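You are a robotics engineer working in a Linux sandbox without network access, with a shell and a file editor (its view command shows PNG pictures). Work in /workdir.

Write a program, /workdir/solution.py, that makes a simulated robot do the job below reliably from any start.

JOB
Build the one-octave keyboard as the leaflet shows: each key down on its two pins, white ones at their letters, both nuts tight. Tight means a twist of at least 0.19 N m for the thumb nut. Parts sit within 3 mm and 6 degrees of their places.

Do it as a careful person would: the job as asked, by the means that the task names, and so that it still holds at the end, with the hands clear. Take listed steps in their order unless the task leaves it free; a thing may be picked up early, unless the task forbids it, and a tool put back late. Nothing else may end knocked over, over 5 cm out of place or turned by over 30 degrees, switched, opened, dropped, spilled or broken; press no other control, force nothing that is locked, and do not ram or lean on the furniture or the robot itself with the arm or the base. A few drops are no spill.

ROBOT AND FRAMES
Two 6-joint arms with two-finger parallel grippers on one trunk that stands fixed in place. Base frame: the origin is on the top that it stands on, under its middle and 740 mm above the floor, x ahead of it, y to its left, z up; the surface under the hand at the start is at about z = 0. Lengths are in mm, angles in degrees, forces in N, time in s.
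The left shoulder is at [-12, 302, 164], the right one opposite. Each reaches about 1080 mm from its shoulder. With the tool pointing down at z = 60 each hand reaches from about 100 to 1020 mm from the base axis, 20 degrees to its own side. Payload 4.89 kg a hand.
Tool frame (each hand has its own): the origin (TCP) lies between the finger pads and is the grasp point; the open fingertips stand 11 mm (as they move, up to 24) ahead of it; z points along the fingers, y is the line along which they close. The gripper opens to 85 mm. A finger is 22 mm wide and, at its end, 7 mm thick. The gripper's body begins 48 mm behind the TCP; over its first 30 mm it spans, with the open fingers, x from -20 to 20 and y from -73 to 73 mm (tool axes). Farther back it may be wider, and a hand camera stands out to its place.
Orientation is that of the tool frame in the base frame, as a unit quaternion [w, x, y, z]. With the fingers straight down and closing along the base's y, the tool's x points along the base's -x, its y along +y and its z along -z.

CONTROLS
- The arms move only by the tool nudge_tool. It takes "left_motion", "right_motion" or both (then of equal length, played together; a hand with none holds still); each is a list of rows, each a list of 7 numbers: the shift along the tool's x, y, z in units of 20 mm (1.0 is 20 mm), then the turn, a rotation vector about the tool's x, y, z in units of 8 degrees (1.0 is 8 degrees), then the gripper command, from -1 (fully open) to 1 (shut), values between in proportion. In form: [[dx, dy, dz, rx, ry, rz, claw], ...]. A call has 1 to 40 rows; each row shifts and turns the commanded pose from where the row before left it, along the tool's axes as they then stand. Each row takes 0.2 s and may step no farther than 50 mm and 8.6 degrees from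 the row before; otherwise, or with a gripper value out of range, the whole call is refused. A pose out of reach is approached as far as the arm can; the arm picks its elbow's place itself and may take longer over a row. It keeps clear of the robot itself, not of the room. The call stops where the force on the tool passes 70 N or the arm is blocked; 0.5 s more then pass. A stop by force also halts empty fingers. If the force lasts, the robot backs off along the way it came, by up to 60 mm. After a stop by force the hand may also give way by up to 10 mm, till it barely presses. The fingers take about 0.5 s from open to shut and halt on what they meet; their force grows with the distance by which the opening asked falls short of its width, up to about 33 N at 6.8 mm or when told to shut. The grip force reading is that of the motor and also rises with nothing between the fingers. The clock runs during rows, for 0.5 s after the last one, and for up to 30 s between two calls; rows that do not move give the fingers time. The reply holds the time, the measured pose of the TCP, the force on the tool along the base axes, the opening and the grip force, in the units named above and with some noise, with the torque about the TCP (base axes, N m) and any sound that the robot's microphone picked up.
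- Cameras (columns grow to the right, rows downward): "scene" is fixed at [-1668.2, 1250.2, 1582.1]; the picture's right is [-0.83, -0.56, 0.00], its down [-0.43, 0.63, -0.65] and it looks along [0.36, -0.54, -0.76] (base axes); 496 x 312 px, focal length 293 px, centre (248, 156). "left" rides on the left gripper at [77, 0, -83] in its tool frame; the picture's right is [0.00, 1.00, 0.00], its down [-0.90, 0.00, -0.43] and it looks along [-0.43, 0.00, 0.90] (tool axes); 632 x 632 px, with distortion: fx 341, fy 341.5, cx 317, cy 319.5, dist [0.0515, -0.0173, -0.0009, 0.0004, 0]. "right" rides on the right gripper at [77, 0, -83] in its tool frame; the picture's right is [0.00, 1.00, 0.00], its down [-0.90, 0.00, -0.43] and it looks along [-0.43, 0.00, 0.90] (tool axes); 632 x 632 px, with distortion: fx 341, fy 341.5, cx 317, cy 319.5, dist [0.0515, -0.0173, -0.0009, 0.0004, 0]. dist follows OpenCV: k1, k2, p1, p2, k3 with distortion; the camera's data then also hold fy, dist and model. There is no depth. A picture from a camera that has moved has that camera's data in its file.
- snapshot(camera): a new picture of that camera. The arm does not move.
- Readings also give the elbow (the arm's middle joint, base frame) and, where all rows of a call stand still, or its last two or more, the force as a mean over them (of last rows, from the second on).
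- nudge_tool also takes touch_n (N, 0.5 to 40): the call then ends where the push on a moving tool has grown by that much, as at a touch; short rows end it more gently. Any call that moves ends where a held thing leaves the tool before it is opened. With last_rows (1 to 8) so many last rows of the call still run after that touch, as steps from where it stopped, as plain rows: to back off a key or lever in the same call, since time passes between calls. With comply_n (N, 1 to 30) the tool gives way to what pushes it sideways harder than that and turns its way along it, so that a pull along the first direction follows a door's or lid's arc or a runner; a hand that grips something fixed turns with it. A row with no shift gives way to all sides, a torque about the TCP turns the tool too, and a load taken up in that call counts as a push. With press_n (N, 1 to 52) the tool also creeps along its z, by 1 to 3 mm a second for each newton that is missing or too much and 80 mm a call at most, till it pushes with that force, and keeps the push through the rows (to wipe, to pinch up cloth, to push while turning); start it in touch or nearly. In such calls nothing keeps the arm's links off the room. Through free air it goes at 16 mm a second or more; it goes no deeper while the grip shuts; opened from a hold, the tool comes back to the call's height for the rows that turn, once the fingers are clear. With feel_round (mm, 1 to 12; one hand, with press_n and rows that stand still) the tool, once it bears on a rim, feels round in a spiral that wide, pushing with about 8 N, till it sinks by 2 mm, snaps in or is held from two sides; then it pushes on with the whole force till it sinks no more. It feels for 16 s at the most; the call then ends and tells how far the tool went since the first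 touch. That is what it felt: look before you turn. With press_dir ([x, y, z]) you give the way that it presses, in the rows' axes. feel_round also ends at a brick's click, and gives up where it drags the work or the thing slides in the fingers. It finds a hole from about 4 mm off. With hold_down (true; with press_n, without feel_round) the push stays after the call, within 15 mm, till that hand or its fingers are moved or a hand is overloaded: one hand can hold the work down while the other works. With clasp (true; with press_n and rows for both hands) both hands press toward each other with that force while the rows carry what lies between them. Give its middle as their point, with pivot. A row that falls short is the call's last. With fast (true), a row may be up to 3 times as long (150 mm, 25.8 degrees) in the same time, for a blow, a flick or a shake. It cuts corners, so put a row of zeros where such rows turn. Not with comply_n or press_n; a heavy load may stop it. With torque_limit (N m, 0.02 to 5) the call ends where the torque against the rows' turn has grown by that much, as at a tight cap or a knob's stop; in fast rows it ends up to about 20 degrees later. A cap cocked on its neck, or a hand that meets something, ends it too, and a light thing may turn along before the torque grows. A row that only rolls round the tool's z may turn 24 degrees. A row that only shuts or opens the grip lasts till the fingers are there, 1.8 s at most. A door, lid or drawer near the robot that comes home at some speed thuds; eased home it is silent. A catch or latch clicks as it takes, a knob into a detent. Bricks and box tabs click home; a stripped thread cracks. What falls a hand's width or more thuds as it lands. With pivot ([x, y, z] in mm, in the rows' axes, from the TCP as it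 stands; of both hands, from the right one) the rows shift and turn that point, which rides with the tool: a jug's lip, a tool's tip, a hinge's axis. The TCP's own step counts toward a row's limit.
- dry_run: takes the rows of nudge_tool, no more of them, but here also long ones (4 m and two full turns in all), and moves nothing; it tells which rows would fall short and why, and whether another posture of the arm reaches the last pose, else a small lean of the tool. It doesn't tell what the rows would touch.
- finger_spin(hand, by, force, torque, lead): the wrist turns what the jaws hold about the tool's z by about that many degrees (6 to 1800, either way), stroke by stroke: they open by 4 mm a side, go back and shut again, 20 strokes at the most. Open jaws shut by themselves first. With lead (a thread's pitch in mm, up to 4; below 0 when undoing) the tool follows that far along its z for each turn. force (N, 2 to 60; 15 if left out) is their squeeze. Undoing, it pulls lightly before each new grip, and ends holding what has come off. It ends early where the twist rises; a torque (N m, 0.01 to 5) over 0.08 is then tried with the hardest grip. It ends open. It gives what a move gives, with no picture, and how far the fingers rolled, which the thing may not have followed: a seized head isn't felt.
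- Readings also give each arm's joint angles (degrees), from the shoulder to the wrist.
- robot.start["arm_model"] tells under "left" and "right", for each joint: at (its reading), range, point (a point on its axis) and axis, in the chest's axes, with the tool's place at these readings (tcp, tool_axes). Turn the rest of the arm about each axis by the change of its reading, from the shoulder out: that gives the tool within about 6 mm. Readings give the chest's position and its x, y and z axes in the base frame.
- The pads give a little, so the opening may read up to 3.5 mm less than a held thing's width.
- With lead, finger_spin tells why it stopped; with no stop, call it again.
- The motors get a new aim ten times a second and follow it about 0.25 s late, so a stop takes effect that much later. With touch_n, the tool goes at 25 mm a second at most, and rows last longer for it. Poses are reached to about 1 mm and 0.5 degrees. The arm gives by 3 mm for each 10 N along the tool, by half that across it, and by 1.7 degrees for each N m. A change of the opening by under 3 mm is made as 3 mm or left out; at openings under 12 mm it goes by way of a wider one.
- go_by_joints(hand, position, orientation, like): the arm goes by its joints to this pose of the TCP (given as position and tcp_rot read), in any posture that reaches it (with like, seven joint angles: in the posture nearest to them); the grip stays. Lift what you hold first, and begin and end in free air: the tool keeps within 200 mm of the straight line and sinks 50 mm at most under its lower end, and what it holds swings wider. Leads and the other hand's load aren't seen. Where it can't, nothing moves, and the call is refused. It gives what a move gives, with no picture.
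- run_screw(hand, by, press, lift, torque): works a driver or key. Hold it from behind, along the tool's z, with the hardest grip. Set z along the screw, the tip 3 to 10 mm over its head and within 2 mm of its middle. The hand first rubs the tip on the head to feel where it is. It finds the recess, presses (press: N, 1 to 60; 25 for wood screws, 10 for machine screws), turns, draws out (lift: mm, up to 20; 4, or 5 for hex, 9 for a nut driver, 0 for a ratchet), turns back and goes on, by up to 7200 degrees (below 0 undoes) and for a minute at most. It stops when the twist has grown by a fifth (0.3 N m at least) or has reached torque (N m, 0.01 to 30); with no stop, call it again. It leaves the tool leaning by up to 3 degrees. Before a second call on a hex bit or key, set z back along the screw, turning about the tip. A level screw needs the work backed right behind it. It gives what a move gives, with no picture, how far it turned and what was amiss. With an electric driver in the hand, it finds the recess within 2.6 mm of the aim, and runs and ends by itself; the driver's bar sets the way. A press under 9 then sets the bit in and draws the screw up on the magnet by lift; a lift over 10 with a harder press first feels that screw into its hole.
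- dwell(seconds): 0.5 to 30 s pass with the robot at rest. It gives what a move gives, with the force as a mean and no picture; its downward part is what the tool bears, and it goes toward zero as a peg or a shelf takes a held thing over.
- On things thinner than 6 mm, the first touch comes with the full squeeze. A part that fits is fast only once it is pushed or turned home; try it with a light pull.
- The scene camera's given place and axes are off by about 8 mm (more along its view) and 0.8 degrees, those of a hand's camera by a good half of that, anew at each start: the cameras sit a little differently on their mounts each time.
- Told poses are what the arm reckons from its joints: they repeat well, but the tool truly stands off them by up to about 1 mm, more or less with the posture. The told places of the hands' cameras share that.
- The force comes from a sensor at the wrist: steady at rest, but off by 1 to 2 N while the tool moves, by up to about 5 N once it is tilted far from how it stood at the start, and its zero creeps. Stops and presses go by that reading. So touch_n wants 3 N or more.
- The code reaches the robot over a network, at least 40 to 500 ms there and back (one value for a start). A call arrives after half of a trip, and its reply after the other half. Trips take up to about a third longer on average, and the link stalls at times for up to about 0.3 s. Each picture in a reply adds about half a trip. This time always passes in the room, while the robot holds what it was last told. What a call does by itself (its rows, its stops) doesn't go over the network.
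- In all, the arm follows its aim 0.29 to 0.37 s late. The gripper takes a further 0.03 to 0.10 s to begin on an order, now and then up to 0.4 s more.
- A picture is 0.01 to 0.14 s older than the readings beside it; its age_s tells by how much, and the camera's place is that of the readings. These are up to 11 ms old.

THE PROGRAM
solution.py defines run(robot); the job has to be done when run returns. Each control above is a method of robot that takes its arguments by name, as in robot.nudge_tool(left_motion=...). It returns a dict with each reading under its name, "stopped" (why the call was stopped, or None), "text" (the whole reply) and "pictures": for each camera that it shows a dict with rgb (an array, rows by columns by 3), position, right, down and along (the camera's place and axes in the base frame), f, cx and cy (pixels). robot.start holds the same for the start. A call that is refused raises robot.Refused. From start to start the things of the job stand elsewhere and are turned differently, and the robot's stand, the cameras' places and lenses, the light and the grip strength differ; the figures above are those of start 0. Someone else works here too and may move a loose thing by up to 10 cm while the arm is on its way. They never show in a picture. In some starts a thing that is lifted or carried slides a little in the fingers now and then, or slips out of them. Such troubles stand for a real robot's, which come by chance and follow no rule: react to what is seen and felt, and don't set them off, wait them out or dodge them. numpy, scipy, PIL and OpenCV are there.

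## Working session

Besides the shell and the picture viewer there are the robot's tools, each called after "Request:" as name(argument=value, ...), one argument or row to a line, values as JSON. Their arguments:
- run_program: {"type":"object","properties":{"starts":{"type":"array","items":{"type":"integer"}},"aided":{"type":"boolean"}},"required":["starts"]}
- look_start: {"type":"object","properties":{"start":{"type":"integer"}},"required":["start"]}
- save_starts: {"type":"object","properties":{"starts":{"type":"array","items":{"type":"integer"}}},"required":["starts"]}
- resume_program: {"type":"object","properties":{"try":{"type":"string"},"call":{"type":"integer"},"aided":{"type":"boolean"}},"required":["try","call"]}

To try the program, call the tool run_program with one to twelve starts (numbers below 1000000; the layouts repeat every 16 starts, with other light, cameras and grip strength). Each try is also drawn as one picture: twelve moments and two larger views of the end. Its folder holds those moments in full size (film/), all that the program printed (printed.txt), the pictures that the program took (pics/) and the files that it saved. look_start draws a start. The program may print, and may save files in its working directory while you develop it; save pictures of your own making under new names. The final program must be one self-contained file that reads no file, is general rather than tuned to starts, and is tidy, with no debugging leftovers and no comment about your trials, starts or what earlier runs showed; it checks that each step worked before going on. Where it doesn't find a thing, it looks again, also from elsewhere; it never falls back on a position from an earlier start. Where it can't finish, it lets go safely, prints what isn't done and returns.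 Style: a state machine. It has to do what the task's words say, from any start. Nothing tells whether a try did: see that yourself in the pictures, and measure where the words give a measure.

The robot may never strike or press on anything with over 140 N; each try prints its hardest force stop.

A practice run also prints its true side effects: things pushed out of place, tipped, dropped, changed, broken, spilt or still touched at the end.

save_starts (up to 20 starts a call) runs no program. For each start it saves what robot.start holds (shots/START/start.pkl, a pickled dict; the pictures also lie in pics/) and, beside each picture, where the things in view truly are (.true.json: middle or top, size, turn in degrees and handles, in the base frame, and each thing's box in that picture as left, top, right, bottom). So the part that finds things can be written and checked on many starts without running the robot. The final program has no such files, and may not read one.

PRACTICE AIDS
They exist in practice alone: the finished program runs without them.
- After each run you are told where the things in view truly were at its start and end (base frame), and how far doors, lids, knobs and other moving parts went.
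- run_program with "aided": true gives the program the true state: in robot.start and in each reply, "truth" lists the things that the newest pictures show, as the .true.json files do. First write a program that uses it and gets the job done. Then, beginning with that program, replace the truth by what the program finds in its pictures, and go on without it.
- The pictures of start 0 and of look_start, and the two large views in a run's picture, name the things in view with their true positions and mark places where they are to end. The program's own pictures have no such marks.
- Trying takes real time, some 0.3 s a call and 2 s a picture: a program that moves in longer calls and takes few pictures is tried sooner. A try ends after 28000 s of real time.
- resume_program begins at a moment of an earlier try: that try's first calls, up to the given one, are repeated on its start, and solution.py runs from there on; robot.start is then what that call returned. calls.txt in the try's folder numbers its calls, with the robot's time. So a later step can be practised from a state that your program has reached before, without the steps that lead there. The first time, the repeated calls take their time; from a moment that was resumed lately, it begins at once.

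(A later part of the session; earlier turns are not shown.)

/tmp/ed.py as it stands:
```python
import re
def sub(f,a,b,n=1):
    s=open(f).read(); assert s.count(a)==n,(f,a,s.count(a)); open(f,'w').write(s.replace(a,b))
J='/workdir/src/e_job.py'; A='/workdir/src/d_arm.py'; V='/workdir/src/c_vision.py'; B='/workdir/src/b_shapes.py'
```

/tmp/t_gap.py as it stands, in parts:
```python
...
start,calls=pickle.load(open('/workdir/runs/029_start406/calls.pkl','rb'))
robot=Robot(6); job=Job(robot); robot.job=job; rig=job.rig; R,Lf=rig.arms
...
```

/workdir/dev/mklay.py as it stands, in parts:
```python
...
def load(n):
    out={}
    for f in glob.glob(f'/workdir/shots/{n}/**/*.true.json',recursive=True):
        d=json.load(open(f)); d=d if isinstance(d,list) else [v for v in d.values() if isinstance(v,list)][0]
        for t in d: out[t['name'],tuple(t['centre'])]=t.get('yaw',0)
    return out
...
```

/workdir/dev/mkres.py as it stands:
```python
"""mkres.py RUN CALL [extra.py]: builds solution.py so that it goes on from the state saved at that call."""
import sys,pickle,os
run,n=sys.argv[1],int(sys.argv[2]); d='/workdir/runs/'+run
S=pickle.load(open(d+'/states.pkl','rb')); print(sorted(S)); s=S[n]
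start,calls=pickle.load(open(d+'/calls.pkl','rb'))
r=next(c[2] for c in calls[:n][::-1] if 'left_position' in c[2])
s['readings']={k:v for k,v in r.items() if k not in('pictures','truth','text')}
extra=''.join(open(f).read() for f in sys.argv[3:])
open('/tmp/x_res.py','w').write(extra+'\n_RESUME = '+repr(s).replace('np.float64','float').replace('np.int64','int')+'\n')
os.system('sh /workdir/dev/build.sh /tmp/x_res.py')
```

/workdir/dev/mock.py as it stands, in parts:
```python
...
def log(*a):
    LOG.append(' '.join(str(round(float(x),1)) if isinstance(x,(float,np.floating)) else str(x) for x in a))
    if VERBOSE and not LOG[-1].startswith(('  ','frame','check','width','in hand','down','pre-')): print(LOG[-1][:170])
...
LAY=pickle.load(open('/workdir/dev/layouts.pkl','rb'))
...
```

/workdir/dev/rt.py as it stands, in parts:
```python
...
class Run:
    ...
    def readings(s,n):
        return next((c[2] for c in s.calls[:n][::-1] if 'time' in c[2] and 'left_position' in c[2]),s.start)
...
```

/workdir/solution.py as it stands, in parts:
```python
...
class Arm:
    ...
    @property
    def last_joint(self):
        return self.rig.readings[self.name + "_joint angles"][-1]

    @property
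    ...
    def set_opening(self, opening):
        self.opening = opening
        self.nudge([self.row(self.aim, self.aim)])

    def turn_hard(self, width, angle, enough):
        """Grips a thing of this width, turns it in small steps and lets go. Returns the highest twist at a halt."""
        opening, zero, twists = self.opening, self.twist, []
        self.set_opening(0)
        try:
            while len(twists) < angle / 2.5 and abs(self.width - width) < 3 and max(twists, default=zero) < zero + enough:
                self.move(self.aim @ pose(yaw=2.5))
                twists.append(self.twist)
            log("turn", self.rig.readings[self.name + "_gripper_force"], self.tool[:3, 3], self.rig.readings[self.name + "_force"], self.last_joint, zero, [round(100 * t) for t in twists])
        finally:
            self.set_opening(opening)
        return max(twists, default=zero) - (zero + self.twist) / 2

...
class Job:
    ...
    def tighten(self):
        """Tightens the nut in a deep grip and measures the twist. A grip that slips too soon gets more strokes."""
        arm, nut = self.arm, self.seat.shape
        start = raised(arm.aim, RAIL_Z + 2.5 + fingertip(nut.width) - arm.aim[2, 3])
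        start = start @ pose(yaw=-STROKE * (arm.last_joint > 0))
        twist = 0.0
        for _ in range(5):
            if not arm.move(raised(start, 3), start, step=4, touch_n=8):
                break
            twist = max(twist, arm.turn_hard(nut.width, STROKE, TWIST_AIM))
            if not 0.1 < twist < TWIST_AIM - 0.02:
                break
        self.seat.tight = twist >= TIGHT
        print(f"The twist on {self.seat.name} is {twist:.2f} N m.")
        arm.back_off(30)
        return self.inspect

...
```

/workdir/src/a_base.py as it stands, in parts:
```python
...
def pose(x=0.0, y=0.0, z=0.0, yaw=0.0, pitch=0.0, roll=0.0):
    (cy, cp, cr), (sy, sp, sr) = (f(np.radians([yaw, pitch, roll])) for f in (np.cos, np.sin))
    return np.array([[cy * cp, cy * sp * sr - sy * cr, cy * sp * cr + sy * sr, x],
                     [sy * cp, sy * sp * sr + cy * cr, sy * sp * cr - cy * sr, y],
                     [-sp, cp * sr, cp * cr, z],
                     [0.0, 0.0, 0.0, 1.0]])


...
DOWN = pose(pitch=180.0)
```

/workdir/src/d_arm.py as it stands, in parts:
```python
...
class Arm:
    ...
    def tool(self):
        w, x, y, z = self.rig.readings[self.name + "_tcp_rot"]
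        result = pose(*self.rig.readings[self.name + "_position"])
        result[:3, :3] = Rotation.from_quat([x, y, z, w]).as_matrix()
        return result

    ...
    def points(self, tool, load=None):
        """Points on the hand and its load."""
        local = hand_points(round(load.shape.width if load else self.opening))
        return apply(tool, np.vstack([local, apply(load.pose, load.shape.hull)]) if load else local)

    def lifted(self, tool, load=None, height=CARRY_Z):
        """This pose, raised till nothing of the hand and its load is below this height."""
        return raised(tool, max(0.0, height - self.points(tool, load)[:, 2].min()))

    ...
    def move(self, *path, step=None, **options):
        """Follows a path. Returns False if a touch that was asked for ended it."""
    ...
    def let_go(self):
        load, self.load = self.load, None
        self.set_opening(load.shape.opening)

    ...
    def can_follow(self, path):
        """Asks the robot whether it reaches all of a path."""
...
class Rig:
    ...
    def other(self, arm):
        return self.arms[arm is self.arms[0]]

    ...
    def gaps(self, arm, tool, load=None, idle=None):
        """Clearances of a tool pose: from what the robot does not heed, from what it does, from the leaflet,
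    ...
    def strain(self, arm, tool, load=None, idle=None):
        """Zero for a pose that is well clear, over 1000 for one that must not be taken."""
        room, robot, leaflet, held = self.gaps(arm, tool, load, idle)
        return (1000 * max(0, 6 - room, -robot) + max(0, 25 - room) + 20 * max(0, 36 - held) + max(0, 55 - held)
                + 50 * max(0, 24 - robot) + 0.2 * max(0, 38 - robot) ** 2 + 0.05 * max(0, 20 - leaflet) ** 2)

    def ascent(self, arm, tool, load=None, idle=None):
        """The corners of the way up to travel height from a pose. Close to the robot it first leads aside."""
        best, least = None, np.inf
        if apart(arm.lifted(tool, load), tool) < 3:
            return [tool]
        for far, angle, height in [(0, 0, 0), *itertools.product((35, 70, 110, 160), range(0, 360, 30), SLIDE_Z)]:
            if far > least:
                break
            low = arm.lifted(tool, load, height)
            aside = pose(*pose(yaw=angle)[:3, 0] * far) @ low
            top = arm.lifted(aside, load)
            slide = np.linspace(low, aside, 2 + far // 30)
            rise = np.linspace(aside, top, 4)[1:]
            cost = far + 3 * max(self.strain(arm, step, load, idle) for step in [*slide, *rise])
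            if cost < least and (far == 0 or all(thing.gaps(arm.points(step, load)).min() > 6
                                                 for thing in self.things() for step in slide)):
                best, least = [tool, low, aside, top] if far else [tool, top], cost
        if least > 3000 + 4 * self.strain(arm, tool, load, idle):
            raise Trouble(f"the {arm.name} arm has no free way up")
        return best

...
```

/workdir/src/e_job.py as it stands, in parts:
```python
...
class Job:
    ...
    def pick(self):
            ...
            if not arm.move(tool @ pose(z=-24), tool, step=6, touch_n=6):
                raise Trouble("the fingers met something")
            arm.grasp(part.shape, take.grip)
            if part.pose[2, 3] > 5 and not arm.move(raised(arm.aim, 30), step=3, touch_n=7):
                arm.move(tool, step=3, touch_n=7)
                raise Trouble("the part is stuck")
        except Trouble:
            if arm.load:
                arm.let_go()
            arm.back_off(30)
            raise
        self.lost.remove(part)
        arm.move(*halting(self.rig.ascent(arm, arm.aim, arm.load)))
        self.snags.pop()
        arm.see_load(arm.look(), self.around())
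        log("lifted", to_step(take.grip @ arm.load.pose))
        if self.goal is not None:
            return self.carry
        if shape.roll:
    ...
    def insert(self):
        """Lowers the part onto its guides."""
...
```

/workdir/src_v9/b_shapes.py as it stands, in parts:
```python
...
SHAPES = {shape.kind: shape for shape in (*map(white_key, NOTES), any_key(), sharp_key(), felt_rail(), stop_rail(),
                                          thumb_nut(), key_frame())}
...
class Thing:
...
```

```bash
cd /workdir; cat > /tmp/e4.py <<'E'
import sys; sys.path.insert(0,'/tmp')
from ed import *
sub(A,'''            if cost < least and (far == 0 or all(thing.gaps(arm.points(step, load)).min() > 6
                                                 for thing in self.things() for step in slide)):
''','''            if cost < least and (far == 0 or self.clear_of_things(arm, slide, load)):
''')
sub(A,'''    def ascent(self, arm''','''    def clear_of_things(self, arm, tools, load):
        return all(thing.gaps(arm.points(tool, load)).min() > 6 for thing in self.things() for tool in tools)

    def sidestep(self, arm):
        """Gives a hand more room if it is so close to the robot that the ways on from there may be refused."""
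        low, state = arm.lifted(arm.aim, arm.load, 40), (arm.load, self.other(arm).tool)

        def cost(tool):
            return self.strain(arm, tool, *state) - min(self.gaps(arm, tool, *state)[1], 55)

        spots = [pose(*pose(yaw=angle)[:3, 0] * far) @ low for angle in range(0, 360, 30) for far in (20, 40)]
        for spot in sorted(spots, key=cost)[:8]:
            if (cost(spot) < cost(low) - 5 and self.clear_of_things(arm, np.linspace(low, spot, 3), arm.load)
                    and arm.can_follow([low, None, spot])):
                log("sidestep", low[:3, 3], spot[:3, 3], cost(low), cost(spot))
                arm.move(low, None, spot)
                return

    def ascent(self, arm''')
sub(J,'''                arm.let_go()
        return self.put_down if''','''                arm.let_go()
            self.rig.sidestep(arm)
        return self.put_down if''')
E
python3 /tmp/e4.py; cat >> /tmp/t_gap.py <<'E'
print('----')
rig.readings=calls[23][2]; robot.r=dict(rig.readings); R.aim=R.tool; Lf.aim=Lf.tool; L=LAY[6]; job.frame=Thing(SHAPES['frame'],L['frame'])
R.load=Thing(SHAPES['nut'],pose(0,0,30)@DOWN); robot.r['right_gripper_width']=25.5
for c in calls[171:175]+calls[-3:]:
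    if c[0]=='dry_run': print(R.tool[:3,:3]@np.array(c[1]['right_motion'][0][:3])*20)
for a in range(0,360,30): print(a,np.round(rig.gaps(R,pose(*pose(yaw=a)[:3,0]*38)@R.aim,R.load,Lf.tool)))
rig.sidestep(R); print(R.tool[:3,3]); rig.sidestep(R); print(R.tool[:3,3]); rig.sidestep(Lf); print(Lf.tool[:3,3])
E
python3 /tmp/t_gap.py | sed -n '/^----/,$p'
```

```text
----
[ 0.12  0.12 73.66]
[ 0.12  0.12 73.66]
[ 0.12  0.12 73.66]
[ 0.12  0.12 73.66]
[ 0.12  0.12 73.66]
[ 0.12  0.12 73.66]
0 [ 77.  24. 397.  89.]
30 [ 65.   9. 401.  77.]
60 [ 65.   4. 412.  77.]
90 [ 76.  -2. 427.  88.]
120 [ 94.  -2. 442. 100.]
150 [112.  11. 453. 100.]
180 [116.  30. 457. 100.]
210 [ 97.  41. 453. 100.]
240 [ 83.  51. 442.  95.]
270 [ 76.  54. 427.  88.]
300 [ 79.  61. 412.  91.]
330 [ 93.  44. 401. 100.]
[ 15.5  122.06 134.4 ]
[ 15.5  122.06 134.4 ]
[415.2 427.1 499.3]
```

```bash
cd /workdir; cat > /tmp/e5.py <<'E'
import sys; sys.path.insert(0,'/tmp')
from ed import *
sub(A,'''        for spot in sorted(spots, key=cost)[:8]:
            if (cost(spot) < cost(low) - 5 and self.clear_of_things(arm, np.linspace(low, spot, 3), arm.load)
                    and arm.can_follow([low, None, spot])):
''','''        for spot in sorted(spots, key=cost):
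            if cost(spot) < cost(low) - 5 and self.clear_of_things(arm, np.linspace(low, spot, 3), arm.load):
''')
E
python3 /tmp/e5.py; python3 /tmp/t_gap.py | tail -3; grep -n "def around" -A6 src/e_job.py; python3 dev/mkres.py 028_start406 201 dev/x_nokeys.py
```

```text
[ 15.5  122.06 134.4 ]
[ 15.5  122.06 134.4 ]
[415.2 427.1 499.3]
146:    def around(self, part=None):
147-        return [thing for thing in (self.frame, *self.loose) if thing not in (None, part)]
148-
149-    def has(self, kind):
150-        return any(part.kind == kind for part in self.loose)
151-
152-    def lacks(self, kind):
[60, 80, 107, 134, 190, 194, 201, 225, 232, 282, 289, 349, 644, 942]
```

Request:
resume_program(
  try="028_start406",
  call=201,
)

```text
start 406: the program ran to its end; ended at 766 s after 141 calls; force stops 0; side effects: none; picture: runs/030_start406/film.png
truly, at the start (base frame, mm): key frame middle [349.0, -26.0, 39.0], turned -90.0 degrees; note c key middle [273.0, -240.0, 9.0], turned -89.0 degrees; sharp key middle [381.0, 131.0, 15.0], turned -93.0 degrees; note d key middle [322.0, -450.0, 9.0], turned -87.0 degrees; sharp key middle [234.0, 173.0, 15.0], turned -89.0 degrees; note e key middle [326.0, -333.0, 9.0], turned -87.0 degrees; note f key middle [259.0, -184.0, 9.0], turned -86.0 degrees; sharp key middle [333.0, 211.0, 15.0], turned -93.0 degrees; note g key middle [399.0, -505.0, 9.0], turned 92.0 degrees; sharp key middle [348.0, 248.0, 15.0], turned -90.0 degrees; note a key middle [321.0, -288.0, 9.0], turned -90.0 degrees; sharp key middle [246.0, 281.0, 15.0], turned 93.0 degrees; note b key middle [379.0, -392.0, 9.0], turned -87.0 degrees; felt rail middle [231.0, 362.0, 7.0], turned -3.0 degrees; stop rail middle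 [264.0, 410.0, 7.0], turned 179.0 degrees; keyboard leaflet middle [615.0, -54.0, 133.0], turned -89.0 degrees
truly, at the end (base frame, mm): key frame middle [349.0, -25.0, 39.0], turned -90.0 degrees; note c key middle [273.0, -240.0, 9.0], turned -89.0 degrees; sharp key middle [381.0, 131.0, 15.0], turned -93.0 degrees; note d key middle [322.0, -450.0, 9.0], turned -87.0 degrees; note e key middle [326.0, -333.0, 9.0], turned -87.0 degrees; note f key middle [259.0, -184.0, 9.0], turned -86.0 degrees; sharp key middle [333.0, 211.0, 15.0], turned -93.0 degrees; note g key middle [399.0, -505.0, 9.0], turned 92.0 degrees; sharp key middle [348.0, 248.0, 15.0], turned -90.0 degrees; note a key middle [321.0, -288.0, 9.0], turned -90.0 degrees; sharp key middle [246.0, 281.0, 15.0], turned 93.0 degrees; note b key middle [379.0, -392.0, 9.0], turned -87.0 degrees; felt rail middle [469.0, -25.0, 23.0], turned -90.0 degrees; stop rail middle [393.0, -25.0, 60.0], turned -90.0 degrees; thumb nut middle [393.0, 75.0, 73.0], turned 114.0 degrees; thumb nut middle [394.0, -125.0, 73.0], turned -26.0 degrees
The step put_down did not work: no hand has a free way
The twist on the right nut is 0.29 N m.
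The keyboard is built.
```

```bash
cd /workdir; grep -v " dry " runs/030_start406/log.txt | cut -c1-220 | head -60; grep -c " dry " runs/030_start406/log.txt
```

```text
0 /workdir/runs/030_start406
0 ===== the right nut 451.4
14 seek nut 69.06 118.52
14 flat nut [ -7.69 157.63   6.5 ]
14 found None
14 ===== the right nut 468.6
18 plan right nut [ -7.69 157.63   6.5 ] [  4.16  -1.11  29.46   3.14  23.86 -14.78] True 0.0
21 pre-grasp 1.0 [-0.97  0.48  4.  ]
23 width 25.5
25 lifted [-0.71  0.52  0.   -0.   -0.   -0.  ]
73 TROUBLE no hand has a free way
73 sidestep [ -4.01 156.87 134.4 ] [ -4.01 136.87 134.4 ] -37.87 -55.0
79 put down nut 0 [347.88 342.44   6.5 ] 0.94
80 ===== the right nut 534.5
84 plan left nut [347.88 342.44   6.5 ] [ 0.    0.   27.07  0.   -0.    0.  ] False 0.0
87 pre-grasp 0.89 [ 0.12 -1.5  -0.01]
89 width 25.8
91 lifted [ 0.91 -0.05  0.   -0.   -0.    0.  ]
94 in hand 0.88 [ 0.61  0.1   0.   -0.   -0.    0.  ] 25.8
94 frame 0.85 0.24 [-0.12 -0.07  0.41  0.05]
95   miss [-0.72 -0.21  0.07  0.   -0.23 -0.17]
96   miss [-0.02 -0.21 -0.23 -0.    0.34 -0.17]
97   miss [ 0.08 -0.2  -0.13 -0.    0.34 -0.17]
98 stopped: stopped in row 5 (left hand): the force on the tool changed by as much as was asked; the commanded pose now lies on the row's line, as far along as the tool got
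98 nut height 6.73
99 {'stopped': None, 'time': 630.4, 'fingers rolled': 1100.0, 'strokes': 7} [ 393.1 -124.2   96.4] 39.1
101 {'stopped': None, 'time': 692.7, 'fingers rolled': 900.0, 'strokes': 6} [ 393.  -124.    93.8] 39.1
103 {'stopped': 'the twist at the wrist rose to the torque asked for', 'time': 719.8, 'fingers rolled': 139.0, 'strokes': 3} [ 393.5 -124.    95.6] 39.4
129 turn 20.9 [ 393.3 -124.5   92.3] [0.3, -0.6, 0.1] -159.3 0.01 [14, 19, 17, 23, 28, 30, 26, 22, 20, 20, 12, 14, 14, 11, 8, 4, 17, 21, 28, 21, 19, 20, 17, 16]
139 frame 0.88 0.51 [-0.   -0.31 -0.25 -0.15]
139 check the right nut 0.91 1.0 [-0.26  0.22  1.28  0.11  0.17  0.  ] [1.28]
141 cpu 27.19
48
```

```bash
cd /workdir; python3 - <<'E'
import pickle
s,calls=pickle.load(open('runs/030_start406/calls.pkl','rb'))
print([(i+1,r['left_joint angles'][-1]) for i,(n,kw,r) in enumerate(calls) if 'left_joint angles' in r and 97<i<110])
s0=pickle.load(open('shots/0/start.pkl','rb')); print({h:(s0['arm_model'][h]['range'][-1],s0['arm_model'][h]['axis'][-1]) for h in('left','right')})
E
```

```text
[(99, -153.4), (100, -153.4), (101, -153.6), (102, -153.6), (103, -100.0), (104, -100.0), (105, -100.0), (106, -102.0), (107, -104.4), (108, -106.8), (109, -109.3), (110, -111.9)]
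{'left': ([-175.0, 175.0], [-0.0006, 0.0005, 1.0]), 'right': ([-175.0, 175.0], [-0.0004, 0.0004, -1.0])}
```

```bash
cd /workdir; cat > /tmp/e6.py <<'E'
import sys; sys.path.insert(0,'/tmp')
from ed import *
sub(A,'''    def last_joint(self):
        return self.rig.readings[self.name + "_joint angles"][-1]
''','''    def wrist_roll(self):
        """How far the last joint is from the middle of its range, counted about the tool's z."""
        return -self.side * self.rig.readings[self.name + "_joint angles"][-1]
''')
sub(A,'self.last_joint','self.wrist_roll')
sub(J,'arm.last_joint','arm.wrist_roll')
sub(A,'''            while len(twists) < angle / 2.5 and abs(self.width - width) < 3 and max(twists, default=zero) < zero + enough:
                self.move(self.aim @ pose(yaw=2.5))
                twists.append(self.twist)
''','''            while len(twists) < angle / 2.5 and abs(self.width - width) < 3 and self.twist < zero + enough:
                self.move(self.aim @ pose(yaw=2.5))
                twists.append(self.twist)
''')
sub(A,'''        opening, zero, twists = self.opening, self.twist, []
        self.set_opening(0)
''','''        opening, zero = self.opening, self.twist
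        self.set_opening(0)
        twists = [self.twist]
''')
sub(A,'len(twists) < angle / 2.5','len(twists) <= angle / 2.5')
sub(A,'max(twists, default=zero)','max(twists)')
E
python3 /tmp/e6.py; python3 dev/release.py v; grep -n "def turn_hard" -A14 solution.py; grep -n "def spin" -A34 solution.py; grep -n "def sidestep" -A16 solution.py; timeout 200 python3 dev/mock.py "[4]" "[0]"
```

```text
1933 lines
976:    def turn_hard(self, width, angle, enough):
977-        """Grips a thing of this width, turns it in small steps and lets go. Returns the highest twist at a halt."""
978-        opening, zero = self.opening, self.twist
979-        self.set_opening(0)
980-        twists = [self.twist]
981-        try:
982-            while len(twists) <= angle / 2.5 and abs(self.width - width) < 3 and self.twist < zero + enough:
983-                self.move(self.aim @ pose(yaw=2.5))
984-                twists.append(self.twist)
985-        finally:
986-            self.set_opening(opening)
987-        return max(twists) - (zero + self.twist) / 2
988-
989-    def holds(self):
990-        return self.load is not None and -4 < self.width - self.load.shape.width < 3
1863:    def spin(self):
1864-        """Runs the nut down till the twist rises."""
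1865-        arm, seat = self.arm, self.seat
1866-        seat.presses += 1
1867-        for by in (1800, 900, 450, 450, 450):
1868-            stopped = self.rig.call("finger_spin", hand=arm.name, by=by, force=15, torque=0.15, lead=1.0)["stopped"]
1869-            arm.opening, arm.aim = max(arm.width, seat.shape.opening), arm.tool
1870-            if stopped:
1871-                break
1872-            arm.move(arm.lifted(arm.aim, height=RAIL_Z + 6.5))     # the fingertips are not to rub on the rail
1873-        return self.tighten
1874-
1875-    def tighten(self):
1876-        """Tightens the nut in a deep grip and measures the twist. A grip that slips too soon gets more strokes."""
1877-        arm, nut = self.arm, self.seat.shape
1878-        start = raised(arm.aim, RAIL_Z + 2.5 + fingertip(nut.width) - arm.aim[2, 3])
1879-        start = start @ pose(yaw=-STROKE * (arm.wrist_roll > 0))
1880-        twist = 0.0
1881-        for _ in range(5):
1882-            if not arm.move(raised(start, 3), start, step=4, touch_n=8):
1883-                break
1884-            twist = max(twist, arm.turn_hard(nut.width, STROKE, TWIST_AIM))
1885-            if not 0.1 < twist < TWIST_AIM - 0.02:
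1886-                break
1887-        self.seat.tight = twist >= TIGHT
1888-        print(f"The twist on {self.seat.name} is {twist:.2f} N m.")
1889-        arm.back_off(30)
1890-        return self.inspect
1891-
1892-    def recover(self):
1893-        """Takes stock after a step that did not work."""
1894-        for arm in self.rig.arms:
1895-            if arm.load and not arm.holds():
1896-                self.lost.append(arm.carried)
1897-                arm.let_go()
1092:    def sidestep(self, arm):
1093-        """Gives a hand more room if it is so close to the robot that the ways on from there may be refused."""
1094-        low, state = arm.lifted(arm.aim, arm.load, 40), (arm.load, self.other(arm).tool)
1095-
1096-        def cost(tool):
1097-            return self.strain(arm, tool, *state) - min(self.gaps(arm, tool, *state)[1], 55)
1098-
1099-        spots = [pose(*pose(yaw=angle)[:3, 0] * far) @ low for angle in range(0, 360, 30) for far in (20, 40)]
1100-        for spot in sorted(spots, key=cost):
1101-            if cost(spot) < cost(low) - 5 and self.clear_of_things(arm, np.linspace(low, spot, 3), arm.load):
1102-                arm.move(low, None, spot)
1103-                return
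1104-
1105-    def ascent(self, arm, tool, load=None, idle=None):
1106-        """The corners of the way up to travel height from a pose. Close to the robot it first leads aside."""
1107-        best, least = None, np.inf
1108-        if apart(arm.lifted(tool, load), tool) < 3:
The twist on the left nut is 0.30 N m.
The twist on the right nut is 0.30 N m.
The keyboard is built.
 start 4 0 rows 1423 gaps [ 7. 27.  5. 49.] cpu 39 drops 0 meet 0 drag 0 dry 160 0 1325 put [] lean [('G', '-10.0')] []
```

```bash
cd /workdir; cp solution.py dev/solution_031.bak; grep -n "log(\|dev_\|pickle\|open(" solution.py | head
```

```text
364:        self.log = np.log(self.rgb + 10)
430:        change = np.log((inner + 10) / (outer + 10))
543:        if len(head) > 5 and np.log(np.median(ivory, 0)) @ (1, 0, -1) < tail @ (1, 0, -1) - 0.05 and saturation > 0.08:
```

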